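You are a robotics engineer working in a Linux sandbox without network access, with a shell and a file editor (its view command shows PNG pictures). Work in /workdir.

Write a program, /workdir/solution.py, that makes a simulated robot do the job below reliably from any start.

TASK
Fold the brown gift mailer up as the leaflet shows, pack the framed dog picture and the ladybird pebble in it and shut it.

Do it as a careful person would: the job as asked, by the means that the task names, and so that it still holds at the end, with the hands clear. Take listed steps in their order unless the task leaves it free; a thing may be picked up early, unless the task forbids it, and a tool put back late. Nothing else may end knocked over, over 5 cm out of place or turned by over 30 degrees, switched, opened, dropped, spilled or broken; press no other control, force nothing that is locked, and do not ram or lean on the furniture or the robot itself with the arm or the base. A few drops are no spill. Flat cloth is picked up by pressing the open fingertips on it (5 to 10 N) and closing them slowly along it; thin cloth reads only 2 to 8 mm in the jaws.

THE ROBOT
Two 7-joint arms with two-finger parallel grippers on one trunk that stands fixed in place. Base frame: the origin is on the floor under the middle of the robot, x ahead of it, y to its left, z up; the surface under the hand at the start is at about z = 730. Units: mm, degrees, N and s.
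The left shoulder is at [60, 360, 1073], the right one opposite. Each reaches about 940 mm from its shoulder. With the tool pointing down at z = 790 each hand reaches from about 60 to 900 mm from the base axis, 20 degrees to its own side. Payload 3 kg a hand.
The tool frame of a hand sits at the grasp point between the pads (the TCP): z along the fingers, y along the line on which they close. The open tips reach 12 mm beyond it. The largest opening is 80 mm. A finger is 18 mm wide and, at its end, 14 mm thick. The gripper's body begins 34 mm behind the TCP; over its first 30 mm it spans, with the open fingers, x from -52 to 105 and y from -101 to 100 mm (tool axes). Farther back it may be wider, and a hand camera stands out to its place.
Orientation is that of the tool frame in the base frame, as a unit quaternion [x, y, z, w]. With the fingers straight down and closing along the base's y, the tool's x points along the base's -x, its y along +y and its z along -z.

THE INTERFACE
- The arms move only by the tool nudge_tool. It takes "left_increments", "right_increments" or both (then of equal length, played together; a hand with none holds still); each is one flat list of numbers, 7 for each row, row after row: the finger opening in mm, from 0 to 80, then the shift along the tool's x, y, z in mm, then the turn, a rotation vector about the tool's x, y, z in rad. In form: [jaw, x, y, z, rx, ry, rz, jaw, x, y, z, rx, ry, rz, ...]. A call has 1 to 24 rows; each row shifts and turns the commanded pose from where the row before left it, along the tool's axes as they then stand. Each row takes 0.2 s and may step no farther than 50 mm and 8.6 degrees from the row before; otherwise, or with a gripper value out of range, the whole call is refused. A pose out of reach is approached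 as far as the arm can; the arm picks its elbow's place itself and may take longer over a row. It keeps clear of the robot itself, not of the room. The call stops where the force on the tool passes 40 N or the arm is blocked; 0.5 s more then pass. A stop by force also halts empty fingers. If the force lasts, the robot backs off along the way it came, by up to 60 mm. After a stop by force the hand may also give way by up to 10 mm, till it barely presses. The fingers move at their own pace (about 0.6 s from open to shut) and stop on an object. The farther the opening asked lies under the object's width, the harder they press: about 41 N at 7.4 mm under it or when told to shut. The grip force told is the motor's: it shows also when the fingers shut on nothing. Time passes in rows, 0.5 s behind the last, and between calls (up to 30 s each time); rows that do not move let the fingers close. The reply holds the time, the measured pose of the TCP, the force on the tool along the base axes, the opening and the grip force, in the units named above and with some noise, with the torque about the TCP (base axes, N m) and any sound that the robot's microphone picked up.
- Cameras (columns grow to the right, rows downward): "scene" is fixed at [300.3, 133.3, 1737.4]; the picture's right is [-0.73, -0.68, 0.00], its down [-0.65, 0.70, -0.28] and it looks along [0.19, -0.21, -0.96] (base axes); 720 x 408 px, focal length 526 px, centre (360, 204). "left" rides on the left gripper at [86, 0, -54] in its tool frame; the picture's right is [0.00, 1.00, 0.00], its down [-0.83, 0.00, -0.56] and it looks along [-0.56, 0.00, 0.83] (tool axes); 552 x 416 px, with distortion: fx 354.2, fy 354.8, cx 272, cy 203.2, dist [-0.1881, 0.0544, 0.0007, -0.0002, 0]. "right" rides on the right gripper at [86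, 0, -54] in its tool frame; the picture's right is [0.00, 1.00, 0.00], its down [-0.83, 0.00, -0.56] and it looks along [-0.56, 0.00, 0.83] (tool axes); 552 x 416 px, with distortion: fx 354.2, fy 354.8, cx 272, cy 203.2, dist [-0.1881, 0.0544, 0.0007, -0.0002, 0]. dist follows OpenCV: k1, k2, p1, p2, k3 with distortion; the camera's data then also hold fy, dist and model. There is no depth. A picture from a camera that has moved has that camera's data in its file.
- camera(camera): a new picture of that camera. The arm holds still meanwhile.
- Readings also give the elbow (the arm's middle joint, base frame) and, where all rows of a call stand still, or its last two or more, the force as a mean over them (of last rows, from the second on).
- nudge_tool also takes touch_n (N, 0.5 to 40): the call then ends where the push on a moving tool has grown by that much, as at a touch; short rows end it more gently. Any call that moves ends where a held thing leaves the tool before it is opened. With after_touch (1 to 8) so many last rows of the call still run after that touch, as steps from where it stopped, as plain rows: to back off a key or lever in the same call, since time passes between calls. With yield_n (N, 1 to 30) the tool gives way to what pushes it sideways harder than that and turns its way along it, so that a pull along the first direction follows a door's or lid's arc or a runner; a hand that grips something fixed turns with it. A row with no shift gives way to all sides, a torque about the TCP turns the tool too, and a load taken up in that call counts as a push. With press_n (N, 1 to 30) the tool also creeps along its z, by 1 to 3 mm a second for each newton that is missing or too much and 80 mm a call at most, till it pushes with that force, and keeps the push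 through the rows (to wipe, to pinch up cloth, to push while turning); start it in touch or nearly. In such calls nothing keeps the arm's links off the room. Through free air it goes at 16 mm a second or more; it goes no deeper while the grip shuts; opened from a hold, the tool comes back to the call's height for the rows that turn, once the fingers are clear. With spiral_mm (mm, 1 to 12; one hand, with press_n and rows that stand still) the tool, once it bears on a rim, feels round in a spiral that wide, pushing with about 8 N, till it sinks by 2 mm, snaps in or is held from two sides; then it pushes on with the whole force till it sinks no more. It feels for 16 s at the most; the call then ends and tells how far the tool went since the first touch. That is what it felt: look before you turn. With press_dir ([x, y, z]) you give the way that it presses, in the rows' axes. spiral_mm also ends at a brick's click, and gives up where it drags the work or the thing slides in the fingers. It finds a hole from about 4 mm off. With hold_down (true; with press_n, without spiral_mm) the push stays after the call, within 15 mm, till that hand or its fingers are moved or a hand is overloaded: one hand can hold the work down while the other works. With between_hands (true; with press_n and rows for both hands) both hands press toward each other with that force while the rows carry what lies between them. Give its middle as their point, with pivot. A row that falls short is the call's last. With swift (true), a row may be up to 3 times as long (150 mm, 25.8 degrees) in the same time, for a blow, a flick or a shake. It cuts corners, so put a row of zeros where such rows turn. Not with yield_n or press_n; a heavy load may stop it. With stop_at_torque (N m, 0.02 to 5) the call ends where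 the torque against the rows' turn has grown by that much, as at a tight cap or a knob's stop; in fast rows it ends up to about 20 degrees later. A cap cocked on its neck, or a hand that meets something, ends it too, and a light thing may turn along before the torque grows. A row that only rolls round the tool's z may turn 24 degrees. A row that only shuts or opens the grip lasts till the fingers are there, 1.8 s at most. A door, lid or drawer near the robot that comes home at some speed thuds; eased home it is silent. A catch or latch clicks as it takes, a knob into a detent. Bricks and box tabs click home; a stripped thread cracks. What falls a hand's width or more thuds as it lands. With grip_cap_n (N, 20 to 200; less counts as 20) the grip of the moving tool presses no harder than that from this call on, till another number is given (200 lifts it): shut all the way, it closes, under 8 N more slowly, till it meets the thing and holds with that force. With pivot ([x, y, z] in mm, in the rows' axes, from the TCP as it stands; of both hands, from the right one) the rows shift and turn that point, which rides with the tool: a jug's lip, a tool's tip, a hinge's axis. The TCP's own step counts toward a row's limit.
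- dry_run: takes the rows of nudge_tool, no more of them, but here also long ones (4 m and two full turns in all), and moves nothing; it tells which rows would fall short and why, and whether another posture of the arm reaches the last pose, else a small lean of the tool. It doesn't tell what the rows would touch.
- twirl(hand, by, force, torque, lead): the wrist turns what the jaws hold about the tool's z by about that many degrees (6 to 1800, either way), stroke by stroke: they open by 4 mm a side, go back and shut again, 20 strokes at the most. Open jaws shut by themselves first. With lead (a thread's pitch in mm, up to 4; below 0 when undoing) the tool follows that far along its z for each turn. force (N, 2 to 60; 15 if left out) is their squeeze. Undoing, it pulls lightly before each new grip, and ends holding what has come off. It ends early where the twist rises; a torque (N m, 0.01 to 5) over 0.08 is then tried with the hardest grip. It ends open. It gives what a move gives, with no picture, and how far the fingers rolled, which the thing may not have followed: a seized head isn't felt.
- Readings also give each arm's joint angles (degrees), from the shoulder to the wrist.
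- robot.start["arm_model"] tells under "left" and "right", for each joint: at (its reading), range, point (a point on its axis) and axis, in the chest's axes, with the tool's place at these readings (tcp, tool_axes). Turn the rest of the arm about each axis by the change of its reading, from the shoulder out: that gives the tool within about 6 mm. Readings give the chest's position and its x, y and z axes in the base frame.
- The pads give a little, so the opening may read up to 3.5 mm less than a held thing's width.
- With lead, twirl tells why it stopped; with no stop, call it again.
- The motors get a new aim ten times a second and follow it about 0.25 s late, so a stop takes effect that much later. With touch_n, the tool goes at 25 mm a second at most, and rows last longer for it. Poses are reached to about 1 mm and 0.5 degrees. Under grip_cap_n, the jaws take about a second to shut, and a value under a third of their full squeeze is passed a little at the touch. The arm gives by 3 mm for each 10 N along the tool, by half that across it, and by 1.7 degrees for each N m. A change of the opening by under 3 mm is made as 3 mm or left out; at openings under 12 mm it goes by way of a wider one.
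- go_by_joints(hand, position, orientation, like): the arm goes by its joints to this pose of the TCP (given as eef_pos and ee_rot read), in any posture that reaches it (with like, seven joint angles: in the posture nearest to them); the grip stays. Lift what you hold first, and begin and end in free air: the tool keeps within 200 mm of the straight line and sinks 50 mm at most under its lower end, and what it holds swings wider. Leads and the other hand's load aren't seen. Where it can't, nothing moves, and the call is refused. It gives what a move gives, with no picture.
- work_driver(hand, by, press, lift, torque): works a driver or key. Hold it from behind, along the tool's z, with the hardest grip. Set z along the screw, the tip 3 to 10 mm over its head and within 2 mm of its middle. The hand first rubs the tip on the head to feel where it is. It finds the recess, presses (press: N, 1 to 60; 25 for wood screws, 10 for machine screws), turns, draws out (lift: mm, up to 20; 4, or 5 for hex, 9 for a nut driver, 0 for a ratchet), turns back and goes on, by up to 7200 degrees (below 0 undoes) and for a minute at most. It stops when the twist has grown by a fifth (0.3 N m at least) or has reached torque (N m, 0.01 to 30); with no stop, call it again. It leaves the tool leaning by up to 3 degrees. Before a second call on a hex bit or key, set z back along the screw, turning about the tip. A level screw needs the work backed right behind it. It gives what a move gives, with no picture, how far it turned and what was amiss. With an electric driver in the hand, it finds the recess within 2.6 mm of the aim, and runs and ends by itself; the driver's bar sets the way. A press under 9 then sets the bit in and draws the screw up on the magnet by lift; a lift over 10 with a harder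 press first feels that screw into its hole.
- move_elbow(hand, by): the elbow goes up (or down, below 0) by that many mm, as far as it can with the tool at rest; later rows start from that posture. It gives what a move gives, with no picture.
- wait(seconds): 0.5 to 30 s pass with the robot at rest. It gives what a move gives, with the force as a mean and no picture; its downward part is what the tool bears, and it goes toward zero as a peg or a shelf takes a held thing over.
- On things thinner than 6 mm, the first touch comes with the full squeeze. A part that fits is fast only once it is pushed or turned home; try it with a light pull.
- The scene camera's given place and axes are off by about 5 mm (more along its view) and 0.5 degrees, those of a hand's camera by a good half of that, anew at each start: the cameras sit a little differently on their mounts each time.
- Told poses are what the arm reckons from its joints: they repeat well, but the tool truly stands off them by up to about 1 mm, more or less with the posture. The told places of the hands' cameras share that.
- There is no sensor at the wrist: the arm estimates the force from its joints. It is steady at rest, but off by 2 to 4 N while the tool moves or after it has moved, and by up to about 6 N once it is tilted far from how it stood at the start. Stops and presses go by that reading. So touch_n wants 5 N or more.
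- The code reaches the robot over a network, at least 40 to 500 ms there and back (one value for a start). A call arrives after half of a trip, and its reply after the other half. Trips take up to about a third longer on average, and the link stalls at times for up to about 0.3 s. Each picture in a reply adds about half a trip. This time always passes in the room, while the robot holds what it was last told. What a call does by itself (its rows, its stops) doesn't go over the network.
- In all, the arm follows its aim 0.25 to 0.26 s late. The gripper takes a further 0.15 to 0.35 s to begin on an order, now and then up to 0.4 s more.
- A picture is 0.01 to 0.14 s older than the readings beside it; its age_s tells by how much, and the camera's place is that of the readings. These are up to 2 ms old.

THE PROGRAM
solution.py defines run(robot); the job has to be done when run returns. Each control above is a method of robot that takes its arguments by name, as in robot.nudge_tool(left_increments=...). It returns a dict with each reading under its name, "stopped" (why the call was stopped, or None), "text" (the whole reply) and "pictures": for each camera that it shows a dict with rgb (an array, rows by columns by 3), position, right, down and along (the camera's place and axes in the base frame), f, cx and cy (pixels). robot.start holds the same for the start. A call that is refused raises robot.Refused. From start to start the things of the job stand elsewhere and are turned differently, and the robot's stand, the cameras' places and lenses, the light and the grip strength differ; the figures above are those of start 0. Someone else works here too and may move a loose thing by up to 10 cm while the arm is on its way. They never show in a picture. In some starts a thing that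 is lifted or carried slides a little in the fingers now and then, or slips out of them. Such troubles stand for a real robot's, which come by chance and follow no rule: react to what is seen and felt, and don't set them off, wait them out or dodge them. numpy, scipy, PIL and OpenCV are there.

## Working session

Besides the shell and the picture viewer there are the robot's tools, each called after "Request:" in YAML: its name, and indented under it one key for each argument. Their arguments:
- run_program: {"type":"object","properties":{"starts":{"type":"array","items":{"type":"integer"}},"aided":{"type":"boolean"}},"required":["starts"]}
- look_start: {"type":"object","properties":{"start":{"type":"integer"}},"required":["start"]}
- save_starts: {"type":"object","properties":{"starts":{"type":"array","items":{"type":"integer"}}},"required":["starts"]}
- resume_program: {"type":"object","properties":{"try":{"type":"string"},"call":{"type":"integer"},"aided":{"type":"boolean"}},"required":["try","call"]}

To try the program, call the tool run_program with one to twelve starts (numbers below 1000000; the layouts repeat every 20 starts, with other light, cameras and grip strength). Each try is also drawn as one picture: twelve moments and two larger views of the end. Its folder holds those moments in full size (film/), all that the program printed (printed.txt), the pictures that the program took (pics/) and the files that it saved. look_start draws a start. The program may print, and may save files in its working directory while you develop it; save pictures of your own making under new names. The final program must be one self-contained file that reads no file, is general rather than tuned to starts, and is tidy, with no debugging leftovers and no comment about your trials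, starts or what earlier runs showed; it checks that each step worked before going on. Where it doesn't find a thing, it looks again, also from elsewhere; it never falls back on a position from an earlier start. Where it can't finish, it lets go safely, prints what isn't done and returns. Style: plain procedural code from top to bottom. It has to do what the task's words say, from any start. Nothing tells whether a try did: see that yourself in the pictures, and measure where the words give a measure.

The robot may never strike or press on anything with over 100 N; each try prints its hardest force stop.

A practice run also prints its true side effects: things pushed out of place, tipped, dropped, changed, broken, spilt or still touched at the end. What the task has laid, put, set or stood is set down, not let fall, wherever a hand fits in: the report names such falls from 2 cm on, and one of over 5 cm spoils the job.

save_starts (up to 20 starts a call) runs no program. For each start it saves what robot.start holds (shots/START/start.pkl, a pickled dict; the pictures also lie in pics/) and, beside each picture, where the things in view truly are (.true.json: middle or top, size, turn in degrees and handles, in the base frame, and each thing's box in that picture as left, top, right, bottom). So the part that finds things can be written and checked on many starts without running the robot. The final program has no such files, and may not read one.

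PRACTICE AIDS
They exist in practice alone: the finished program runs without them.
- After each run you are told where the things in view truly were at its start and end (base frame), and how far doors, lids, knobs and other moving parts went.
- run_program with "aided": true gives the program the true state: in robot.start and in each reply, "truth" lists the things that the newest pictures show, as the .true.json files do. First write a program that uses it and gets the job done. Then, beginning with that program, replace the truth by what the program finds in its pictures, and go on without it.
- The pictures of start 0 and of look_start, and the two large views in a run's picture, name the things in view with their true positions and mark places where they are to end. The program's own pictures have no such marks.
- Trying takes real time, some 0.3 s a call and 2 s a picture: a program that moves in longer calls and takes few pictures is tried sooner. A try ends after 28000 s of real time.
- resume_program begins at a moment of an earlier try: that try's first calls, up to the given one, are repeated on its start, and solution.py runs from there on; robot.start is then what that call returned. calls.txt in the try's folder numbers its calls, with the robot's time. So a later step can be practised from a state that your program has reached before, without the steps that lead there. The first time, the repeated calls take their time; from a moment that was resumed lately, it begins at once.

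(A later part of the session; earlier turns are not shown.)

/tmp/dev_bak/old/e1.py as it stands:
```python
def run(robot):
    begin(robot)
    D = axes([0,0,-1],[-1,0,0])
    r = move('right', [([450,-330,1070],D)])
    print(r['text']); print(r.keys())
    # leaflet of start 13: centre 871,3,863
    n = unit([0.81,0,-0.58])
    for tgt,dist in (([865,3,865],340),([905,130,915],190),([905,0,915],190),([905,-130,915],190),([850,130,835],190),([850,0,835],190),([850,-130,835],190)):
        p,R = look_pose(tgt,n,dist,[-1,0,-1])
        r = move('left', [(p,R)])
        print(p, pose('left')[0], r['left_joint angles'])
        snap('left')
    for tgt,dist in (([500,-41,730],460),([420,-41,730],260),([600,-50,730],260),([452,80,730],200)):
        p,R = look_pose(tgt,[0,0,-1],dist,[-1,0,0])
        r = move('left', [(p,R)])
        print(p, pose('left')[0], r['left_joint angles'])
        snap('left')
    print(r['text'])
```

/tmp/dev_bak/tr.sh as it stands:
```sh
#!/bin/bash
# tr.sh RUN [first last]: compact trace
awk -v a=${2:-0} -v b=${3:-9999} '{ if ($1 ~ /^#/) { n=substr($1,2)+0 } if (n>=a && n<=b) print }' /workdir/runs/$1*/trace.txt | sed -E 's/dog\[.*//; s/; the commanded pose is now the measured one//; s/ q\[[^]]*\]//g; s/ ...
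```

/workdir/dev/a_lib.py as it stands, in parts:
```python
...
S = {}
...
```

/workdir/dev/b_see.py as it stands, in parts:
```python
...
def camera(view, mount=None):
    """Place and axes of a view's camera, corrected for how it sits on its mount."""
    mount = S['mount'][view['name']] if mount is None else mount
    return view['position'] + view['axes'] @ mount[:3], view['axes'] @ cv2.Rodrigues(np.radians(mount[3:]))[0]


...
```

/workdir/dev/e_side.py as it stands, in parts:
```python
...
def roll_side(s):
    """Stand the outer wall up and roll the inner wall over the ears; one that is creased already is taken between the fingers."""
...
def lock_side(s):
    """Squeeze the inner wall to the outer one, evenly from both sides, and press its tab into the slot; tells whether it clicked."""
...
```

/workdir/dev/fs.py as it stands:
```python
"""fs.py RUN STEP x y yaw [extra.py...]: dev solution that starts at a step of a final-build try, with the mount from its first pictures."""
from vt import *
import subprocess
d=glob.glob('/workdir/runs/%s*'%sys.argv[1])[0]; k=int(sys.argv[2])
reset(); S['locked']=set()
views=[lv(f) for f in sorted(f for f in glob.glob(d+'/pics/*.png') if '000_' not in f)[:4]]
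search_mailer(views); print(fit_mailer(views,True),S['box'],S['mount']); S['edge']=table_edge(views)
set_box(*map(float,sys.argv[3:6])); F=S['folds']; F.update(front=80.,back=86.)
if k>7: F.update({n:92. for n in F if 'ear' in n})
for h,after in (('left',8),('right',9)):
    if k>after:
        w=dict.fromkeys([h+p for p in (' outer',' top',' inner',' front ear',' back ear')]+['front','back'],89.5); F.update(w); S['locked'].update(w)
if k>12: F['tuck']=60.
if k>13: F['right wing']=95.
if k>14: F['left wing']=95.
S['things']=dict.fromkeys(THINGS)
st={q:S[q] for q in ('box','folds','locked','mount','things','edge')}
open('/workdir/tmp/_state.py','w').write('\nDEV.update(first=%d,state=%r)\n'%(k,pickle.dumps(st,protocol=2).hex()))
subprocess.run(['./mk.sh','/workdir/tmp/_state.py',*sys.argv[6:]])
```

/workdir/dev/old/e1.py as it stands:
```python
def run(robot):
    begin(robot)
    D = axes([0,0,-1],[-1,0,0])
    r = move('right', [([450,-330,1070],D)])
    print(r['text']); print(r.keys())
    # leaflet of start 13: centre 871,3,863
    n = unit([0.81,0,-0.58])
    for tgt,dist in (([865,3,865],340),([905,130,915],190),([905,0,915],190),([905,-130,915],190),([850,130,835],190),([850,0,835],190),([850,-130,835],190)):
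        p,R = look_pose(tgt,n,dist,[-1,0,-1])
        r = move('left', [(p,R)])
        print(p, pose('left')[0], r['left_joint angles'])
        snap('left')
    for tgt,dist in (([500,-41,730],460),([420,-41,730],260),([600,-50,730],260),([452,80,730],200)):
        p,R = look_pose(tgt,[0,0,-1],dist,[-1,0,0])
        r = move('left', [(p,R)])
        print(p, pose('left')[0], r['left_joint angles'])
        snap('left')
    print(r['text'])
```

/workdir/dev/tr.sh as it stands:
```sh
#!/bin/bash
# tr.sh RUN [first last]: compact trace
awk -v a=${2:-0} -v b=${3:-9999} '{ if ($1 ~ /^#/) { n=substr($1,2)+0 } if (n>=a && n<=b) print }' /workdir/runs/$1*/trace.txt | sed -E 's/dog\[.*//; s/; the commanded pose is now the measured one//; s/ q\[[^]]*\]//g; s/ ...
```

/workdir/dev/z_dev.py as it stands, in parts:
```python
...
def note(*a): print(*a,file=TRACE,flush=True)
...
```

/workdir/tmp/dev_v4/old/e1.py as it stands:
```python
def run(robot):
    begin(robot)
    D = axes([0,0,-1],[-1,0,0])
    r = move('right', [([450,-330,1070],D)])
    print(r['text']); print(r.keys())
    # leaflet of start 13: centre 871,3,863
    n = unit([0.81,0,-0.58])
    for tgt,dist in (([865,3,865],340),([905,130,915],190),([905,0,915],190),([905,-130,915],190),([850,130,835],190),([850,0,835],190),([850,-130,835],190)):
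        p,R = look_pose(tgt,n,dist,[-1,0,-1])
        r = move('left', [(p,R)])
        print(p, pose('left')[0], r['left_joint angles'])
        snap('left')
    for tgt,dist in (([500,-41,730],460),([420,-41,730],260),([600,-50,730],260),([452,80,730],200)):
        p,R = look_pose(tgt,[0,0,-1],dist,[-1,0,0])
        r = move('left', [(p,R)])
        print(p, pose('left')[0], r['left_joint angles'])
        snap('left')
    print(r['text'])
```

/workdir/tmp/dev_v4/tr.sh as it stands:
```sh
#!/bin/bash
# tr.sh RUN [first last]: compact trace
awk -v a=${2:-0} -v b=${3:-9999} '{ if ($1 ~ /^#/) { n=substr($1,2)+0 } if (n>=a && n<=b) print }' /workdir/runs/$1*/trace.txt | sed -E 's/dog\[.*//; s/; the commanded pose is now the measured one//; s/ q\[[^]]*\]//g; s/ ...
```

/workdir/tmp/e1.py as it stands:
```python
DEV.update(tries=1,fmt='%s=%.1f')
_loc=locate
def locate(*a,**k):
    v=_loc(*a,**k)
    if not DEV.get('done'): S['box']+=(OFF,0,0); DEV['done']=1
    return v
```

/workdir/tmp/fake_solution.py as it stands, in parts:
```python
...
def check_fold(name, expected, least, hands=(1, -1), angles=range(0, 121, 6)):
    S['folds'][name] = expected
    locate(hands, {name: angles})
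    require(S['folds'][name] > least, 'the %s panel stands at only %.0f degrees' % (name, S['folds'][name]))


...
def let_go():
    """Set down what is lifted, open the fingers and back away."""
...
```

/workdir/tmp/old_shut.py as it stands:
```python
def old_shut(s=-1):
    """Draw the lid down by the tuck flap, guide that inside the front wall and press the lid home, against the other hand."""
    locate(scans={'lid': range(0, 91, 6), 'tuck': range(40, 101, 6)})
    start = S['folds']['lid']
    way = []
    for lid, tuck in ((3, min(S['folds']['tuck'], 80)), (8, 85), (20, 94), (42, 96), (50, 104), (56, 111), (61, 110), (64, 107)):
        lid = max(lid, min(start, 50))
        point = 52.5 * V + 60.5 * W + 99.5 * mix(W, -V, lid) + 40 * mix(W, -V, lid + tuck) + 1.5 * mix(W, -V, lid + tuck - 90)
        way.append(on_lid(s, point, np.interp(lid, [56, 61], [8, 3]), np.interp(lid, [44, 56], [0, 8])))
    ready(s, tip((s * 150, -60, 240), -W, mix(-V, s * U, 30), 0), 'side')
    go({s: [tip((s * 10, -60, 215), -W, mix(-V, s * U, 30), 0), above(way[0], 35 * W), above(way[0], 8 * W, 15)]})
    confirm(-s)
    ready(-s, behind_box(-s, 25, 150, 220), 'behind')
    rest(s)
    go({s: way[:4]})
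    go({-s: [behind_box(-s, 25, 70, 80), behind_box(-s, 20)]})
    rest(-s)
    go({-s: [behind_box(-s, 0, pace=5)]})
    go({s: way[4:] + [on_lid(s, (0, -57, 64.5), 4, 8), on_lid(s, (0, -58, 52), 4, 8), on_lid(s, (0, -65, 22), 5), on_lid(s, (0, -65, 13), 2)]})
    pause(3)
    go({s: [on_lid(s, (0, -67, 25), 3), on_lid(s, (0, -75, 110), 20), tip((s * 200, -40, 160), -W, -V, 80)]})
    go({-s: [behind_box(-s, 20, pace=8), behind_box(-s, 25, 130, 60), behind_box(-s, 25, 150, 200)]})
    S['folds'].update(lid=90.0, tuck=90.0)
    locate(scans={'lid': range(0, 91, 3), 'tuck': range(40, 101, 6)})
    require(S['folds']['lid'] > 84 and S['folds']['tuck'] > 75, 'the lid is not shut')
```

Request:
resume_program:
  try: "067_start206"
  call: 454
  aided: true

```text
start 206: the program ran to its end; ended at 1041 s after 22 calls; force stops 0; side effects: none; picture: runs/074_start206/film.png
truly, at the start (base frame, mm): brown gift mailer middle [524.0, -47.0, 731.0], turned -79.0 degrees; framed dog picture middle [671.0, -284.0, 738.0], turned -162.0 degrees; brown gift mailer inside top [528.0, -47.0, 733.0], turned -79.0 degrees; ladybird pebble middle [664.0, 275.0, 740.0], turned -77.0 degrees; brown gift mailer right inner wall middle [559.0, -222.0, 731.0], turned to -0.0 degrees (shut 90.0, open 0.0); brown gift mailer right front ear middle [466.0, -164.0, 731.0], turned to -0.0 degrees (shut 90.0, open 0.0); brown gift mailer right wall top middle [553.0, -190.0, 731.0], turned to -0.0 degrees (shut 90.0, open 0.0); brown gift mailer right outer wall middle [546.0, -158.0, 731.0], turned to -0.0 degrees (shut 90.0, open 0.0); brown gift mailer left back ear middle [582.0, 69.0, 731.0], turned to 0.0 degrees (shut 90.0, open 0.0); brown gift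 mailer left inner wall middle [489.0, 127.0, 731.0], turned to -0.0 degrees (shut 90.0, open 0.0); brown gift mailer left wall top middle [495.0, 96.0, 731.0], turned to -0.0 degrees (shut 90.0, open 0.0); brown gift mailer left lid wing middle [663.0, 76.0, 731.0], turned to 0.0 degrees (shut 90.0, open 0.0); brown gift mailer left outer wall middle [502.0, 63.0, 731.0], turned to -0.0 degrees (shut 90.0, open 0.0); brown gift mailer front wall middle [445.0, -63.0, 731.0], turned to 0.0 degrees (shut 90.0, open 0.0); brown gift mailer right back ear middle [622.0, -132.0, 731.0], turned to 0.0 degrees (shut 90.0, open 0.0); brown gift mailer back wall middle [603.0, -31.0, 731.0], turned to -0.0 degrees (shut 90.0, open 0.0)
truly, at the end (base frame, mm): brown gift mailer middle [471.0, 0.0, 731.0], turned -89.0 degrees; brown gift mailer right wall top middle [473.0, -80.0, 791.0], turned to 88.6 degrees (shut 90.0, open 0.0); brown gift mailer left wall top middle [468.0, 80.0, 791.0], turned to 88.0 degrees (shut 90.0, open 0.0); brown gift mailer right lid wing middle [473.0, -70.0, 768.0], turned to 95.1 degrees (shut 90.0, open 0.0); brown gift mailer right outer wall middle [473.0, -83.0, 761.0], turned to 89.5 degrees (shut 90.0, open 0.0); brown gift mailer left lid wing middle [469.0, 70.0, 768.0], turned to 95.9 degrees (shut 90.0, open 0.0); brown gift mailer left outer wall middle [468.0, 84.0, 761.0], turned to 89.5 degrees (shut 90.0, open 0.0); brown gift mailer right inner wall middle [473.0, -76.0, 762.0], turned to 90.7 degrees (shut 90.0, open 0.0); brown gift mailer left inner wall middle [469.0, 76.0, 762.0], turned to 91.3 degrees (shut 90.0, open 0.0); brown gift mailer lid middle [471.0, 0.0, 790.0], turned to 90.0 degrees (shut 90.0, open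 0.0); brown gift mailer tuck flap middle [422.0, -1.0, 763.0], turned to 89.6 degrees (shut 90.0, open 0.0); brown gift mailer front wall middle [419.0, -1.0, 761.0], turned to 89.3 degrees (shut 90.0, open 0.0); brown gift mailer back wall middle [521.0, 1.0, 761.0], turned to 91.1 degrees (shut 90.0, open 0.0)
truly, parts that move: brown gift mailer right inner wall turns from 90 (shut) to 0 (open) degrees: -0 at the start, -0 to 90.7 on the way, 90.7 at the end; brown gift mailer right front ear turns from 90 (shut) to 0 (open) degrees: -0 at the start, -0 to 89.4 on the way, 89.4 at the end; brown gift mailer right wall top turns from 90 (shut) to 0 (open) degrees: -0 at the start, -0 to 88.6 on the way, 88.6 at the end; brown gift mailer right outer wall turns from 90 (shut) to 0 (open) degrees: -0 at the start, -0 to 89.5 on the way, 89.5 at the end; brown gift mailer left back ear turns from 90 (shut) to 0 (open) degrees: 0 at the start, 0 to 89.5 on the way, 89.5 at the end; brown gift mailer left inner wall turns from 90 (shut) to 0 (open) degrees: -0 at the start, -0 to 91.3 on the way, 91.3 at the end; brown gift mailer left wall top turns from 90 (shut) to 0 (open) degrees: -0 at the start, -0 to 88 on the way, 88 at the end; brown gift mailer left lid wing turns from 90 (shut) to 0 (open) degrees: 0 at the start, 0 to 96 on the way, 95.9 at the end
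END t 1039.2
```

```bash
cd /workdir/dev; DROP='s/[LR](inner|outer|top|frontear|backear)=[0-9.]+ //g; s/ t0 / /' W=200 ./tr.sh 074 9 14| grep -v 'cam right'
```

```text
#9 t1008 shut_lid:1312  |l tip[ 27.8 -23.8 141.2] F[3 0 3] o0.0 g16  || T[469.   0. 731.] y-89.0 back=91.3 front=90.1 Lwing=96.0 lid=14.5 Rwing=95.2 tuck=102.2 
#10 t1010 shut_lid:1313  |r tip[-2. 80. 36.8] F[1 3 0] o55.9 g0  || T[469.   0. 731.] y-89.0 back=91.3 Lwing=96.0 lid=14.4 Rwing=95.2 tuck=102.3 
#11 t1012 shut_lid:1315  |r tip[-3.4 60.4 37.2] F[0 2 1] o55.9 g0  || T[469.   0. 731.] y-89.0 back=91.3 Lwing=96.0 lid=14.3 Rwing=95.2 tuck=102.2 
#12 t1017 shut_lid:1316  |l tip[ 27.7 -71.3 53.1] F[2 0 2] o0.0 g16  || T[471.   0. 732.] y-89.0 t1 back=91.1 front=89.2 Lwing=95.9 lid=72.5 Rwing=95.1 tuck=102.2 
#13 t1020 shut_lid:1316  |l tip[ 27.9 -78.4 13.7] F[0 0 3] o0.0 g15  || T[471.   0. 731.] y-89.0 back=91.1 front=89.3 Lwing=95.9 lid=90.0 Rwing=95.1 tuck=89.6 
#14 t1024 wait shut_lid:1317>pause:225   || T[471.   0. 731.] y-89.0 back=91.1 front=89.3 Lwing=95.9 lid=90.0 Rwing=95.1 tuck=89.6 
```

```bash
cd /workdir/dev; sed 's/(42, 96)/(42, 90)/' /workdir/tmp/old_shut.py > /workdir/tmp/e1.py; cat >> /workdir/tmp/e1.py <<'E'

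DEV.update(tries=2,fmt='%s=%.1f')
def setup():
    try: old_shut()
    except Trouble as e: note('old failed',e); let_go()
DEV['setup']=setup
E
python3 fs.py 067_start206 15 466 4 -92 /workdir/tmp/e1.py
```

```text
0.9525806179080663 [523.8 -47.1 -78.6] {'right': array([-2.4,  1.3,  3.7, -0.1,  0.6,  0.1]), 'left': array([ 2.3, -2.6,  4.5, -0.2, -0.2, -0.3])}
```

Request:
resume_program:
  try: "067_start206"
  call: 454
  aided: true

```text
start 206: the program ran to its end; ended at 1090 s after 43 calls; force stops 0; side effects: none; picture: runs/075_start206/film.png
truly, at the start (base frame, mm): brown gift mailer middle [524.0, -47.0, 731.0], turned -79.0 degrees; framed dog picture middle [671.0, -284.0, 738.0], turned -162.0 degrees; brown gift mailer inside top [528.0, -47.0, 733.0], turned -79.0 degrees; ladybird pebble middle [664.0, 275.0, 740.0], turned -77.0 degrees; brown gift mailer right inner wall middle [559.0, -222.0, 731.0], turned to -0.0 degrees (shut 90.0, open 0.0); brown gift mailer right front ear middle [466.0, -164.0, 731.0], turned to -0.0 degrees (shut 90.0, open 0.0); brown gift mailer right wall top middle [553.0, -190.0, 731.0], turned to -0.0 degrees (shut 90.0, open 0.0); brown gift mailer right outer wall middle [546.0, -158.0, 731.0], turned to -0.0 degrees (shut 90.0, open 0.0); brown gift mailer left back ear middle [582.0, 69.0, 731.0], turned to 0.0 degrees (shut 90.0, open 0.0); brown gift mailer left inner wall middle [489.0, 127.0, 731.0], turned to -0.0 degrees (shut 90.0, open 0.0); brown gift mailer left wall top middle [495.0, 96.0, 731.0], turned to -0.0 degrees (shut 90.0, open 0.0); brown gift mailer left lid wing middle [663.0, 76.0, 731.0], turned to 0.0 degrees (shut 90.0, open 0.0); brown gift mailer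 left outer wall middle [502.0, 63.0, 731.0], turned to -0.0 degrees (shut 90.0, open 0.0); brown gift mailer front wall middle [445.0, -63.0, 731.0], turned to 0.0 degrees (shut 90.0, open 0.0); brown gift mailer right back ear middle [622.0, -132.0, 731.0], turned to 0.0 degrees (shut 90.0, open 0.0); brown gift mailer back wall middle [603.0, -31.0, 731.0], turned to -0.0 degrees (shut 90.0, open 0.0)
truly, at the end (base frame, mm): brown gift mailer middle [468.0, 0.0, 731.0], turned -90.0 degrees; brown gift mailer right wall top middle [467.0, -80.0, 791.0], turned to 88.2 degrees (shut 90.0, open 0.0); brown gift mailer left wall top middle [468.0, 80.0, 791.0], turned to 87.6 degrees (shut 90.0, open 0.0); brown gift mailer right lid wing middle [468.0, -70.0, 768.0], turned to 95.0 degrees (shut 90.0, open 0.0); brown gift mailer right outer wall middle [467.0, -84.0, 761.0], turned to 89.5 degrees (shut 90.0, open 0.0); brown gift mailer left lid wing middle [469.0, 71.0, 768.0], turned to 92.1 degrees (shut 90.0, open 0.0); brown gift mailer left outer wall middle [468.0, 83.0, 761.0], turned to 89.5 degrees (shut 90.0, open 0.0); brown gift mailer right inner wall middle [467.0, -77.0, 762.0], turned to 91.1 degrees (shut 90.0, open 0.0); brown gift mailer left inner wall middle [468.0, 76.0, 762.0], turned to 91.7 degrees (shut 90.0, open 0.0); brown gift mailer lid middle [468.0, 0.0, 790.0], turned to 90.0 degrees (shut 90.0, open 0.0); brown gift mailer tuck flap middle [419.0, 0.0, 763.0], turned to 89.7 degrees (shut 90.0, open 0.0); brown gift mailer back wall middle [518.0, 0.0, 761.0], turned to 91.2 degrees (shut 90.0, open 0.0); brown gift mailer front wall middle [416.0, 0.0, 761.0], turned to 89.2 degrees (shut 90.0, open 0.0)
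truly, parts that move: brown gift mailer right inner wall turns from 90 (shut) to 0 (open) degrees: -0 at the start, -0 to 91.1 on the way, 91.1 at the end; brown gift mailer right front ear turns from 90 (shut) to 0 (open) degrees: -0 at the start, -0 to 89.4 on the way, 89.4 at the end; brown gift mailer right wall top turns from 90 (shut) to 0 (open) degrees: -0 at the start, -0 to 88.6 on the way, 88.2 at the end; brown gift mailer right outer wall turns from 90 (shut) to 0 (open) degrees: -0 at the start, -0 to 89.5 on the way, 89.5 at the end; brown gift mailer left back ear turns from 90 (shut) to 0 (open) degrees: 0 at the start, 0 to 89.4 on the way, 89.4 at the end; brown gift mailer left inner wall turns from 90 (shut) to 0 (open) degrees: -0 at the start, -0 to 91.7 on the way, 91.7 at the end; brown gift mailer left wall top turns from 90 (shut) to 0 (open) degrees: -0 at the start, -0 to 88 on the way, 87.6 at the end; brown gift mailer left lid wing turns from 90 (shut) to 0 (open) degrees: 0 at the start, 0 to 96 on the way, 92.1 at the end
END t 1087.7
```

```bash
cd /workdir/dev; DROP='s/[LR](inner|outer|top|frontear|backear)=[0-9.]+ //g; s/ t0 / /; s/back=[0-9.]+ //; s/front=[0-9.]+ //' W=200 ./tr.sh 075 20 90| grep -v 'cam right' | grep -v 'retire\|ready'
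```

```text
#21 cam left setup:1467>old_shut:1462>locate:593 T[468.   0. 731.] y-90.0 Lwing=92.1 lid=7.2 Rwing=95.1 tuck=69.0 
   fit 0.72 [468.2   0.9 -90.1] lid=90 tuck=90 Rwing=94 Lwing=96 
   fit 0.83 [467.6   1.  -90.2] lid=8 tuck=81 Rwing=94 Lwing=96 
   fit 0.88 [467.6   1.  -90.2] lid=9 tuck=69 Rwing=94 Lwing=96 
old failed the lid is not shut
== 15 shut the lid from call 21
#24 cam left shut_lid:1296>locate:593 T[468.   0. 731.] y-90.0 Lwing=92.1 lid=7.2 Rwing=95.1 tuck=69.0 
   fit 0.87 [467.3   0.8 -90.2] lid=9 tuck=69 Rwing=94 Lwing=96 
#26 t1049 shut_lid:1308  |l tip[ 28.2 -5.7 175.8] F[1 0 1] o0.0 g16  || T[468.   0. 731.] y-90.0 Lwing=92.1 lid=7.2 Rwing=95.1 tuck=69.0 
   fit 0.65 [468.5  -0.3 -90.7] lid=8 tuck=68 Rwing=94 Lwing=96 
#30 t1056 shut_lid:1312  |l tip[ 28.2 -23.4 140.4] F[2 1 2] o0.0 g16  || T[468.   0. 731.] y-90.0 Lwing=92.1 lid=19.4 Rwing=95.1 tuck=98.9 
#31 t1058 shut_lid:1313  |r tip[-2.3 79.8 36.5] F[0 2 0] o55.9 g0  || T[469.   0. 731.] y-90.0 Lwing=92.1 lid=19.1 Rwing=95.1 tuck=98.7 
#32 t1060 shut_lid:1315  |r tip[-2.6 61.4 36.9] F[-1 3 0] o55.9 g0  || T[469.   0. 731.] y-90.0 Lwing=92.1 lid=19.1 Rwing=95.1 tuck=99.2 
#33 t1066 shut_lid:1316  |l tip[ 28.2 -70.9 52.8] F[0 0 2] o0.0 g16  || T[468.   0. 731.] y-90.0 Lwing=92.1 lid=72.7 Rwing=95.0 tuck=102.4 
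#34 t1069 shut_lid:1316  |l tip[ 28. -77.4 13.6] F[ 1 -1 6] o0.0 g16  || T[468.   0. 731.] y-90.0 Lwing=92.1 lid=90.0 Rwing=95.0 tuck=89.7 
#35 t1073 wait shut_lid:1317>pause:225   || T[468.   0. 731.] y-90.0 Lwing=92.1 lid=90.0 Rwing=95.0 tuck=89.7 
#36 t1077 shut_lid:1318  |l tip[-200.3 -38.8 158.7] F[2 0 0] o79.9 g0  || T[468.   0. 731.] y-90.0 Lwing=92.1 lid=90.0 Rwing=95.0 tuck=89.7 
#37 t1079 shut_lid:1319  |r tip[197.1 85.1 145.2] F[-1 1 -1] o55.9 g0  || T[468.   0. 731.] y-90.0 Lwing=92.1 lid=90.0 Rwing=95.0 
#42 cam left shut_lid:1321>locate:593 T[468.   0. 731.] y-90.0 Lwing=92.1 lid=90.0 Rwing=95.0 tuck=89.7 
   fit 0.80 [466.3   0.9 -90.5] lid=90 tuck=90 Rwing=94 Lwing=96 
#43 cam scene  T[468.   0. 731.] y-90.0 Lwing=92.1 lid=90.0 Rwing=95.0 tuck=89.7
```

```bash
cd /workdir/runs/067_start210; python3 - <<'E'
import glob
for d in ('067_start210','067_start205'):
    calls=[l.split() for l in open(f'/workdir/runs/{d}/calls.txt')]
    cams=[c for c in calls if c[3]=='camera']
    files=sorted(f for f in glob.glob(f'/workdir/runs/{d}/pics/*.png') if '000_' not in f)
    m={c[0]:f.split('/')[-1][:-4] for c,f in zip(cams,files)}
    t=0; out=[]
    for c in calls:
        dt=float(c[1])-t; t=float(c[1])
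        if 215<int(c[0])<330: out.append(m.get(c[0]) and '['+m[c[0]]+']' or f'{c[0]}{c[3][0]}{dt:.1f}')
    print(d,' '.join(out))
E
```

```text
067_start210 216g2.4 217n1.9 218n1.6 219n1.3 220n2.2 221n1.0 222n3.4 223w3.6 224n2.6 225n1.2 226n5.3 227n1.8 228g3.1 229n0.7 [269_left] 231g2.8 232n1.3 233n6.2 234n5.7 235n2.4 236n7.1 237n4.3 238n2.8 239n1.4 240n2.4 241n1.4 242g2.8 243g3.5 244n1.5 [286_right] [287_left] 247n2.9 248g1.4 249n1.3 250n0.8 [292_left] 252n3.1 253n1.1 254n0.8 [296_left] 256g3.7 257n2.0 258n6.3 259n2.3 260n6.3 261n2.9 262n0.8 263n4.7 264n4.8 265n4.8 266n4.7 267n4.8 268n4.8 269n4.8 270n3.4 271n3.2 272n1.4 273n2.3 274n1.4 275g2.7 276g3.0 277n1.4 [322_right] [323_left] 280n2.9 281g1.4 282n1.4 283n0.7 [328_left] 285n3.2 286n1.1 287n0.8 [332_left] 289g3.7 290n2.1 291n6.4 292n2.4 293n6.0 294n1.6 295n4.8 296n4.8 297n4.7 298n4.8 299n4.8 300n4.8 301n4.8 302n3.6 303n3.1 304n1.4 305n2.4 306n1.4 307g2.6 308g3.0 309n1.3 [356_right] [357_left] 312n2.6 313g1.4 314n1.3 315n0.8 [362_left] 317n3.0 318n1.2 319n0.8 [366_left] 321g3.7 322n1.9 323n2.8 324n1.4 325n2.3 326n1.4 327g2.6 328g3.4 329n1.3
067_start205 216n1.4 217n1.1 [258_left] 219n3.9 220n1.8 221n0.9 [262_left] 223g2.8 224n2.0 225n2.0 226n1.7 227n2.4 228n1.4 229n3.7 230w3.8 231n2.9 232n1.5 233n5.6 234n2.8 235g3.4 236n1.7 [278_left] 238g3.2 239n1.6 240n6.5 241n5.6 242n4.4 243n4.8 244n2.4 245n3.6 246n1.2 247n3.1 248n1.6 249n2.6 250n1.7 251g2.7 252g3.8 253n1.5 [297_right] [298_left] 256n3.2 257g1.7 258n1.5 259n1.0 [303_left] 261n3.3 262n1.4 263n1.0 [307_left] 265g5.7 266n2.4 267n4.4 268n1.7 269n2.6 270n1.7 271g4.0 272g3.8 273n1.7 [318_right] [319_left] 276n4.9 277n1.1 [322_left] 279n3.5 280n1.1 281n5.4 282g2.2 283n1.6 [329_right] [330_left] 286n2.6 287g1.6 288n1.7 289n1.1 [335_left] 291n3.3 292n1.7 293n1.1 [339_left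] 295g4.2 296n2.2 297n6.8 298n3.1 299n7.2 300n2.6 301n5.1 302n4.1 303n4.6 304g1.7 305g3.4 306n1.5 [353_right] [354_left] 309n2.5 310g1.7 311n1.4 312n1.0 [360_right] 314n3.9 315n1.3 316n1.0 [364_right] 318g2.8 319n1.6 320n1.8 321n1.3 322n2.4 323n1.5 324n3.6 325w3.8 326n2.8 327n1.5 328g2.2 329n1.0
```

```bash
cd /workdir/runs; python3 - <<'E'
import cv2,numpy as np
items=[('067_start210',n) for n in ('269_left','286_right','287_left','296_left','323_left','357_left')]+[('067_start205',n) for n in ('278_left','298_left','307_left','319_left','330_left','354_left')]
ims=[]
for d,n in items:
    im=cv2.imread(f'{d}/pics/{n}.png')[60:400,110:450]; im=cv2.resize(im,(400,400)); cv2.putText(im,d[-3:]+' '+n,(4,16),0,0.5,(0,0,255),1); ims.append(im)
cv2.imwrite('/workdir/tmp/m.png',np.vstack([np.hstack(ims[i:i+4]) for i in range(0,12,4)]))
E
```

```text
(no output)
```

View /workdir/tmp/m.png

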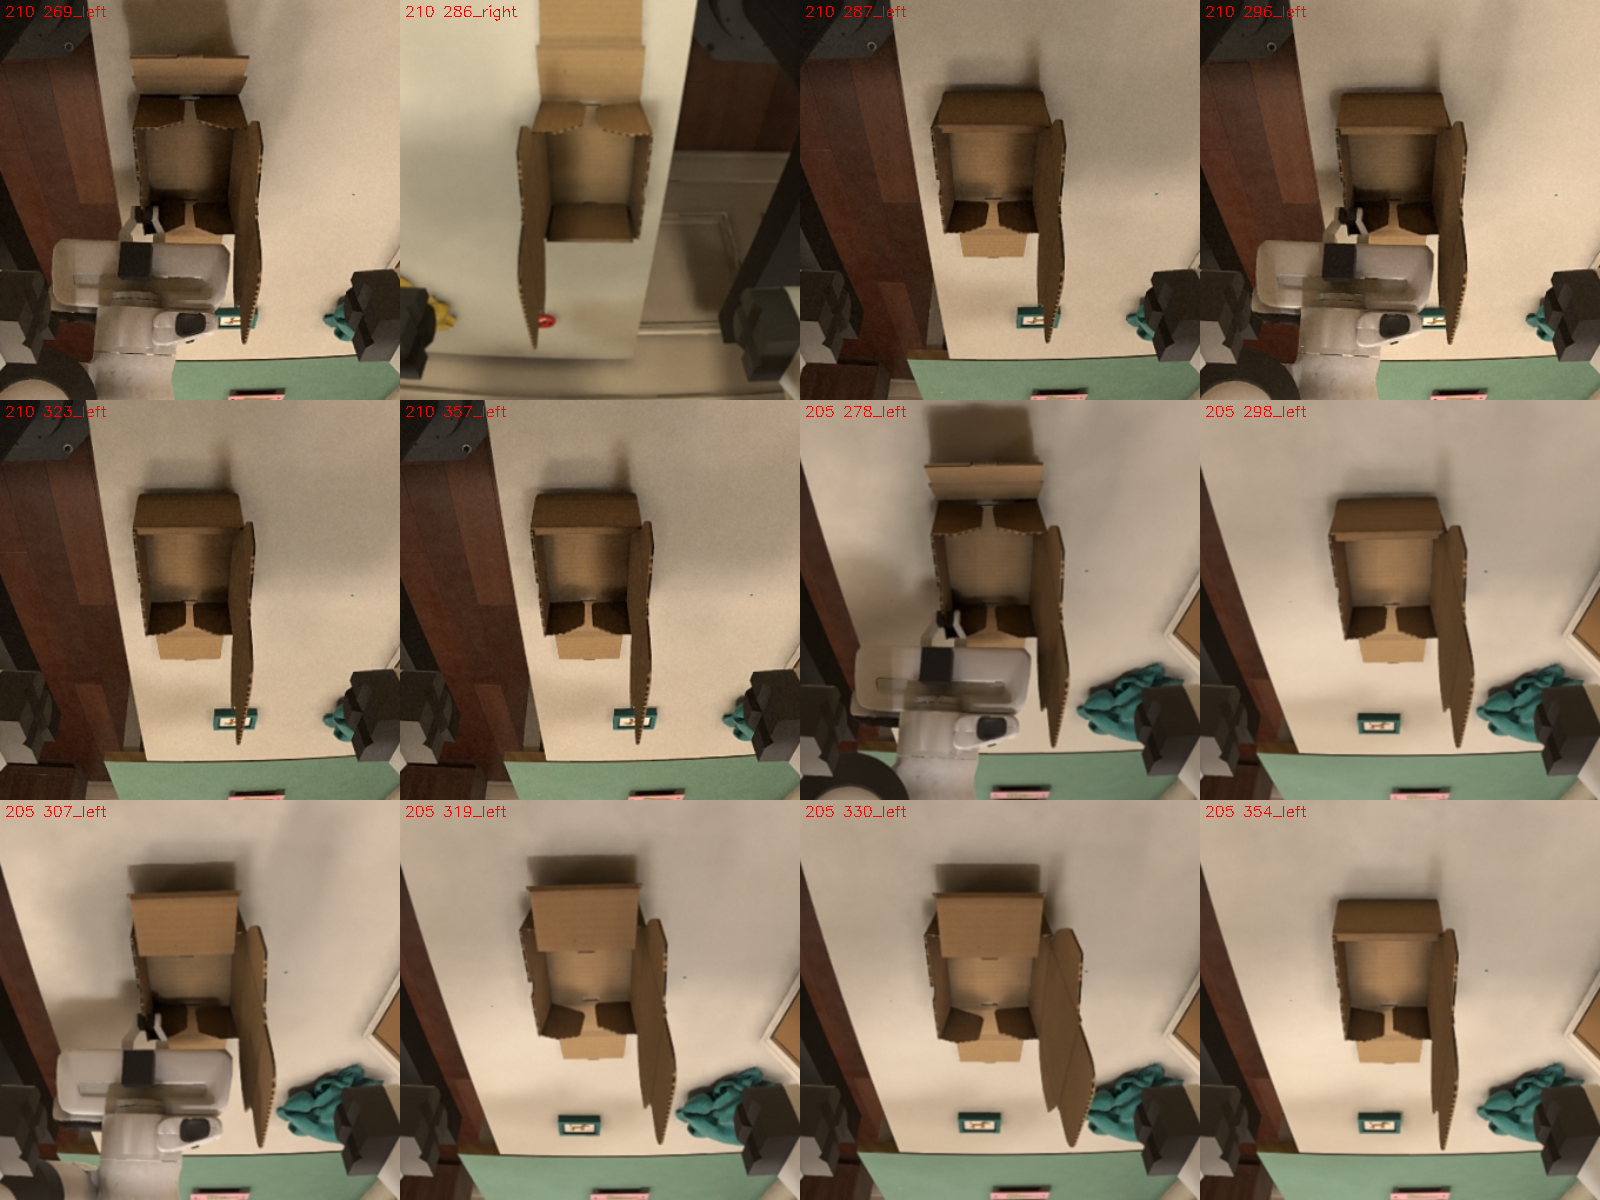

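```bash
cd /workdir/dev; for d in 065_start102 065_start104 065_start111 065_start120 066; do grep -hE 'close_side|roll_side|lock_side' ../runs/$d*/trace.txt | sed -E 's/dog\[.*//; s/ q\[[^]]*\]//g; s/ nudge / /; s/; the commanded.*one//; s/\(the readings.*\)//; s/fold_side:[0-9]+>//; s/[LR](frontear|backear|wing)=[-0-9]+ //g; s/(back|front|lid|tuck)=[-0-9]+ //g; s/stopped in //; s/the held thing //' | grep -v go_by | cut -c1-190 | head -9; echo; done
cat > /workdir/tmp/e1.py <<'E'
DEV.update(first=99,fmt='%s=%.1f')
_go=go
def go(ways,carrying=False,**o):
    if DEV.get('chunk') and len(ways)==1 and len(ways[-1])==5 and ways[-1][0][3]==0.5:
        for w in ways[-1]: _go({-1:[w]},carrying,**o)
    else: _go(ways,carrying,**o)
def setup():
    s=-1; S['aim'][1]=S['aim'][1][:2]+(0,); S['folds']['front']=88.5; S['folds']['back']=87.
    try:
        check_fold('left outer', 46, 36, [s], range(0, 91, 6))
        roll_side(s); note('lock',lock_side(s))
    except Trouble as e: note('TROUBLE',e); print(e)
    S['robot'].camera(camera='scene')
DEV['setup']=setup
E
python3 fs.py 067_start210 8 442 5 -92 /workdir/tmp/e1.py
```

```text
#223 t451 close_side:1069  |l tip[-273.7 -14.2 42.7] F[-3 1 -1] o79.4 g0  || T[444.  -1. 732.] y-90.0 t0 pebble[499, 386, 740]/-60/0
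#224 t457 close_side:1075  |l tip[-85.2 -14.4 74.7] F[-2 0 0] o79.4 g0  || T[444.  -1. 731.] y-90.0 t0 Linner=13 Louter=90 Ltop=65 pebble[499, 386, 740]/-60/0
#225 t462 close_side:1075  |l tip[-69.6 -0.6 21.9] F[-4 3 4] o32.5 g3  || T[444.  -1. 731.] y-90.0 t0 Linner=50 Louter=90 Ltop=99 pebble[499, 386, 740]/-60/0
#226 t463 close_side:1076  |l tip[-71.9 -0.3 21.5] F[ 0 2 -1] o25.3 g2 STOP row 2 (left hand): left the tool || T[444.  -3. 732.] y-91.0 t0 Linner=59 Louter=90 Ltop=98 pebble[499, 386, 740]/
#227 t469 close_side:1076  |r tip[ 52.2 -52.3 39.2] F[-2 1 2] o2.9 g17 |l tip[-77.5 -0.6 25.5] F[ 1 2 -1] o22.6 g0 STOP row 21 (left hand): left the tool || T[444.  -3. 732.] y-90.0 t0 Linne
#228 t471 close_side:1076  |r tip[ 51.8 -52. 38.7] F[-1 0 2] o2.9 g16 |l tip[-80. -0.6 26.2] F[ 0 2 -1] o12.4 g0 STOP row 6 (left hand): left the tool || T[444.  -2. 732.] y-90.0 t0 Linner=1
#229 t473 close_side:1076  |r tip[ 51.9 -52.3 38.7] F[ 0 0 10] o2.9 g17 |l tip[-80.2 -1.2 28.1] F[ 0 2 -3] o9.6 g3  || T[444.  -2. 733.] y-90.0 t1 Linner=100 Louter=90 Ltop=80 pebble[499, 38
#230 t478 close_side:1078  |l tip[-80. -1.2 15.6] F[-4 -2 12] o10.0 g3  heard: click || T[445.  -2. 731.] y-90.0 t0 Linner=89 Louter=90 Ltop=90 pebble[499, 386, 740]/-60/0
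#231 t482 close_side:1081  |l tip[-189.8 -10.9 150.3] F[-1 0 -1] o79.6 g0  || T[445.  -2. 732.] y-91.0 t1 Linner=90 Ltop=89 pebble[499, 386, 740]/-60/0

#208 t457 close_side:1069  |l tip[-274.4 -13.6 42.8] F[0 0 0] o80.0 g0  || T[438.   0. 731.] y-90.0 t0 
#209 t463 close_side:1075  |l tip[-84.7 -14.2 75.5] F[-1 0 1] o79.8 g0  || T[438.  -1. 732.] y-90.0 t0 Linner=12 Louter=90 Ltop=65 
#210 t469 close_side:1075  |l tip[-68.6 -1. 20.8] F[-1 1 2] o32.4 g1  || T[438.  -1. 731.] y-90.0 t0 Linner=51 Louter=90 Ltop=99 
#211 t475 close_side:1076  |l tip[-76.9 -0.7 23.3] F[ 2 -1 -2] o16.5 g1 STOP row 18 (left hand): left the tool || T[438.  -2. 732.] y-91.0 t0 Linner=96 Louter=89 Ltop=76 
#212 t478 close_side:1076  |r tip[ 52.8 -51.4 38.5] F[-1 1 -1] o2.9 g18 |l tip[-80.2 -0.7 26.2] F[ 0 0 -2] o9.3 g10 STOP row 8 (left hand): left the tool || T[438.  -1. 732.] y-90.0 t0 Linne
#213 t480 close_side:1076  |r tip[ 52.4 -51.9 38.3] F[3 1 4] o2.9 g19 |l tip[-80.2 -0.9 27.2] F[-2 1 -2] o9.4 g3  || T[438.  -1. 732.] y-91.0 t0 Linner=106 Louter=90 Ltop=74 
#214 t485 close_side:1078  |l tip[-79.5 -0.8 17.7] F[-8 -7 26] o10.9 g12  || T[438.  -1. 731.] y-91.0 t0 Linner=107 Louter=90 Ltop=70 
#215 t490 close_side:1078  |l tip[-80. -0.4 15.7] F[-5 -3 13] o9.8 g5  heard: click || T[438.  -2. 731.] y-91.0 t0 Linner=90 Louter=90 Ltop=91 
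#216 t494 close_side:1081  |l tip[-189.5 -10.7 149.6] F[-1 0 -1] o79.5 g0  || T[438.  -1. 732.] y-90.0 t0 Linner=89 

#209 t472 close_side:1069  |l tip[-272.9 -13.6 42.9] F[-1 0 3] o79.6 g0  || T[432.   2. 732.] y-90.0 t0 
#210 t479 close_side:1075  |l tip[-86. -14.7 76.1] F[0 1 5] o79.6 g0  || T[433.   2. 732.] y-91.0 t0 Linner=13 Louter=90 Ltop=62 
#211 t484 close_side:1075  |l tip[-69.7 -1. 22. ] F[-1 1 7] o31.6 g3  || T[433.   1. 732.] y-91.0 t0 Linner=58 Louter=90 Ltop=92 
#212 t487 close_side:1076  |l tip[-72.8 -1.9 21.5] F[2 0 0] o26.5 g2 STOP row 7 (left hand): left the tool || T[432.   1. 732.] y-91.0 t0 Linner=65 Louter=89 Ltop=92 
#213 t494 close_side:1076  |r tip[ 52.8 -50.8 39.2] F[ 2 -1 8] o2.7 g26 |l tip[-80.2 -0.8 26.9] F[ 0 -1 -3] o10.5 g4  || T[433.   2. 735.] y-91.0 t3 Linner=108 Louter=90 Ltop=70 
#214 t498 close_side:1078  |l tip[-80.4 -0.9 16.5] F[0 0 0] o9.4 g2 STOP row 15 (left hand): left the tool heard: click || T[433.   1. 732.] y-91.0 t0 Linner=100 Louter=90 Ltop=80 
#215 t500 close_side:1078  |r tip[ 53.2 -51. 38.8] F[ 2 -1 5] o2.7 g26 |l tip[-79.9 0.3 15.2] F[-3 -3 11] o9.8 g4  || T[433.   1. 732.] y-91.0 t0 Linner=90 Louter=90 Ltop=90 
#216 t504 close_side:1081  |l tip[-190.2 -9.6 150.9] F[ 2 -1 0] o79.6 g0  || T[432.   1. 732.] y-91.0 t1 Linner=90 
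#256 t579 close_side:1069  |r tip[273.6 -13.8 42.6] F[ 0 -2 2] o79.6 g0  || T[442.   0. 732.] y-90.0 t1 Linner=92 Louter=90 Ltop=88 

#222 t426 close_side:1069  |l tip[-273.3 -14.3 42.8] F[ 0 1 -1] o79.6 g0  || T[441.   4. 732.] y-88.0 t0 
#223 t431 close_side:1075  |l tip[-85.2 -14.7 76.4] F[0 1 0] o79.6 g0  || T[441.   4. 731.] y-88.0 t0 Linner=13 Louter=90 Ltop=63 
#224 t436 close_side:1075  |l tip[-68.5 -1.9 21.9] F[1 3 1] o32.2 g1  || T[442.   3. 731.] y-88.0 t0 Linner=53 Louter=89 Ltop=98 
#225 t442 close_side:1076  |l tip[-77.5 -1.7 26.2] F[1 2 0] o12.6 g2 STOP row 23 (left hand): left the tool || T[442.   2. 732.] y-88.0 t0 Linner=104 Louter=90 Ltop=71 
#226 t445 close_side:1076  |r tip[ 53.3 -52.7 40. ] F[ 2 -2 12] o2.9 g19 |l tip[-79.6 -1. 27.6] F[-1 2 0] o15.2 g0  || T[442.   3. 732.] y-88.0 t0 Linner=109 Louter=90 Ltop=70 
#227 t450 close_side:1078  |l tip[-79.7 -0.6 15.7] F[-2 -4 16] o9.8 g4  heard: click || T[442.   3. 731.] y-88.0 t0 Linner=90 Louter=90 Ltop=90 
#228 t454 close_side:1081  |l tip[-189.9 -11.1 149.8] F[2 1 2] o79.6 g0  || T[442.   3. 732.] y-88.0 t1 Linner=90 
#258 t502 close_side:1069  |r tip[274. -14.5 43. ] F[ 1 -1 2] o79.6 g0  || T[443.   4. 732.] y-88.0 t1 Linner=90 Louter=90 Ltop=89 
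#259 t509 close_side:1075  |r tip[ 85.2 -14.1 75.5] F[ 1 -1 3] o79.7 g0  || T[443.   4. 732.] y-88.0 t0 Linner=90 Louter=90 Ltop=89 Rinner=13 Router=90 Rtop=63 

#16 t622 roll_side:1440>roll_side:1075  |r tip[92.4 -0.2 44.2] F[0 1 2] o79.7 g0  || T[440.  -1. 732.] y-88.0 t0 Linner=90 Louter=90 Ltop=90 Rinner=62 Router=52 Rtop=56 
#17 t628 roll_side:1440>roll_side:1077  |r tip[66.2 -1. 44.6] F[4 1 2] o40.1 g2  || T[441.   1. 731.] y-88.0 t0 Linner=90 Louter=90 Ltop=90 Rinner=64 Router=90 Rtop=58 
#18 t630 roll_side:1440>roll_side:1077  |r tip[70. -1.8 21.6] F[0 2 2] o32.4 g1  || T[441.   1. 731.] y-88.0 t0 Linner=90 Louter=90 Ltop=90 Rinner=78 Router=90 Rtop=73 
#19 t633 lock_side:1083  |r tip[73.3 -1.9 21.6] F[2 2 0] o25.7 g1 STOP row 7 (right hand): left the tool || T[441.   1. 732.] y-88.0 t0 Linner=90 Louter=90 Ltop=90 Rinner=83 Router=90 Rtop=7
#20 t639 lock_side:1083  |r tip[81.2 -1.2 25.9] F[ 3 0 -4] o10.3 g6 |l tip[-51.6 -52.7 39.9] F[-6 -1 13] o2.9 g20  || T[442.   1. 734.] y-88.0 t2 Linner=90 Louter=90 Ltop=90 Rinner=109 Route
#21 t644 lock_side:1086  |r tip[80.9 1. 17.6] F[ 6 -1 22] o11.3 g6  || T[442.   1. 731.] y-88.0 t0 Linner=90 Louter=90 Ltop=90 Rinner=108 Router=90 Rtop=70 
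#22 t649 lock_side:1086  |r tip[82.2 -0.4 15.6] F[ 5 -4 18] o9.8 g4  heard: click || T[441.   1. 731.] y-88.0 t0 Linner=90 Louter=90 Ltop=90 Rinner=90 Router=90 Rtop=90 
#23 t652 lock_side:1090  |r tip[189.8 -10.5 149.3] F[-1 2 0] o79.7 g0  || T[441.   0. 732.] y-88.0 t1 Linner=90 Louter=90 Ltop=90 Rinner=90 

0.9376689884577616 [ 505.2   12.2 -128.4] {'right': array([ 1.2, -0.4, -0.7,  0. ,  0.1, -0.3]), 'left': array([-1.7,  4.2, -2.6,  0. ,  0.1, -0. ])}
```

Request:
resume_program:
  try: "067_start210"
  call: 228
  aided: true

```text
start 210: the program ran to its end; ended at 485 s after 13 calls; force stops 0; side effects: gift box front is still touched; picture: runs/076_start210/film.png
truly, at the start (base frame, mm): brown gift mailer middle [505.0, 12.0, 731.0], turned -129.0 degrees; framed dog picture middle [591.0, -318.0, 738.0], turned -105.0 degrees; brown gift mailer inside top [508.0, 10.0, 733.0], turned -129.0 degrees; ladybird pebble middle [586.0, 277.0, 740.0], turned -99.0 degrees; brown gift mailer left inner wall middle [616.0, 151.0, 731.0], turned to -0.0 degrees (shut 90.0, open 0.0); brown gift mailer left wall top middle [596.0, 126.0, 731.0], turned to -0.0 degrees (shut 90.0, open 0.0); brown gift mailer left front ear middle [507.0, 142.0, 731.0], turned to -0.0 degrees (shut 90.0, open 0.0); brown gift mailer left outer wall middle [576.0, 100.0, 731.0], turned to -0.0 degrees (shut 90.0, open 0.0); yellow painted t-shirt middle [796.0, 359.0, 762.0], its own corners (two of the hem, then the upper outer ends) [[717.0, 355.0, 731.0], [789.0, 363.0, 731.0], [845.0, 261.0, 731.0], [741.0, 436.0, 731.0]], the middle of its top edge [880.0, 337.0, 735.0], 20% lying open; brown gift mailer right lid wing middle [573.0, -161.0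, 731.0], turned to 0.0 degrees (shut 90.0, open 0.0); brown gift mailer left back ear middle [631.0, 43.0, 731.0], turned to 0.0 degrees (shut 90.0, open 0.0); brown gift mailer right back ear middle [504.0, -118.0, 731.0], turned to 0.0 degrees (shut 90.0, open 0.0); brown gift mailer front wall middle [442.0, 62.0, 731.0], turned to 0.0 degrees (shut 90.0, open 0.0); brown gift mailer right inner wall middle [395.0, -127.0, 731.0], turned to -0.0 degrees (shut 90.0, open 0.0); brown gift mailer right wall top middle [414.0, -102.0, 731.0], turned to -0.0 degrees (shut 90.0, open 0.0); brown gift mailer lid middle [631.0, -88.0, 731.0], turned to -0.0 degrees (shut 90.0, open 0.0)
truly, at the end (base frame, mm): brown gift mailer middle [438.0, 1.0, 732.0], turned -90.0 degrees; framed dog picture middle [524.0, -394.0, 738.0], turned -180.0 degrees; brown gift mailer inside top [442.0, 1.0, 734.0], turned -90.0 degrees; ladybird pebble middle [527.0, 396.0, 740.0], turned -2.0 degrees; brown gift mailer right front ear middle [408.0, -78.0, 761.0], turned to 93.0 degrees (shut 90.0, open 0.0); brown gift mailer front wall middle [386.0, 1.0, 761.0], turned to 88.3 degrees (shut 90.0, open 0.0); brown gift mailer right back ear middle [468.0, -79.0, 761.0], turned to 89.9 degrees (shut 90.0, open 0.0); brown gift mailer right outer wall middle [438.0, -112.0, 732.0], turned to 0.9 degrees (shut 90.0, open 0.0); brown gift mailer right wall top middle [438.0, -145.0, 733.0], turned to 0.1 degrees (shut 90.0, open 0.0); brown gift mailer back wall middle [491.0, 1.0, 762.0], turned to 88.2 degrees (shut 90.0, open 0.0); brown gift mailer left lid wing middle [490.0, 94.0, 841.0], turned to -0.0 degrees (shut 90.0, open 0.0); brown gift mailer right lid wing middle [489.0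, -93.0, 841.0], turned to 0.0 degrees (shut 90.0, open 0.0); brown gift mailer lid middle [489.0, 1.0, 841.0], turned to 4.1 degrees (shut 90.0, open 0.0); brown gift mailer right inner wall middle [438.0, -177.0, 733.0], turned to 0.2 degrees (shut 90.0, open 0.0); brown gift mailer left front ear middle [408.0, 81.0, 761.0], turned to 89.4 degrees (shut 90.0, open 0.0); brown gift mailer left inner wall middle [438.0, 77.0, 763.0], turned to 89.6 degrees (shut 90.0, open 0.0)
truly, parts that move: brown gift mailer left inner wall turns from 90 (shut) to 0 (open) degrees: -0 at the start, -0 to 100.9 on the way, 89.6 at the end; brown gift mailer left wall top turns from 90 (shut) to 0 (open) degrees: -0 at the start, -0 to 98.8 on the way, 90.3 at the end; brown gift mailer left front ear turns from 90 (shut) to 0 (open) degrees: -0 at the start, -0 to 164.4 on the way, 89.4 at the end; brown gift mailer left outer wall turns from 90 (shut) to 0 (open) degrees: -0 at the start, -0 to 90.4 on the way, 89.6 at the end; brown gift mailer right lid wing turns from 90 (shut) to 0 (open) degrees: 0 at the start, 0 to 0 on the way, 0 at the end; brown gift mailer left back ear turns from 90 (shut) to 0 (open) degrees: 0 at the start, -18.3 to 159.3 on the way, 89.4 at the end; brown gift mailer right back ear turns from 90 (shut) to 0 (open) degrees: 0 at the start, -18.3 to 158.7 on the way, 89.9 at the end; brown gift mailer front wall turns from 90 (shut) to 0 (open) degrees: 0 at the start, 0 to 132.1 on the way, 88.3 at the end
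END t 484.9
```

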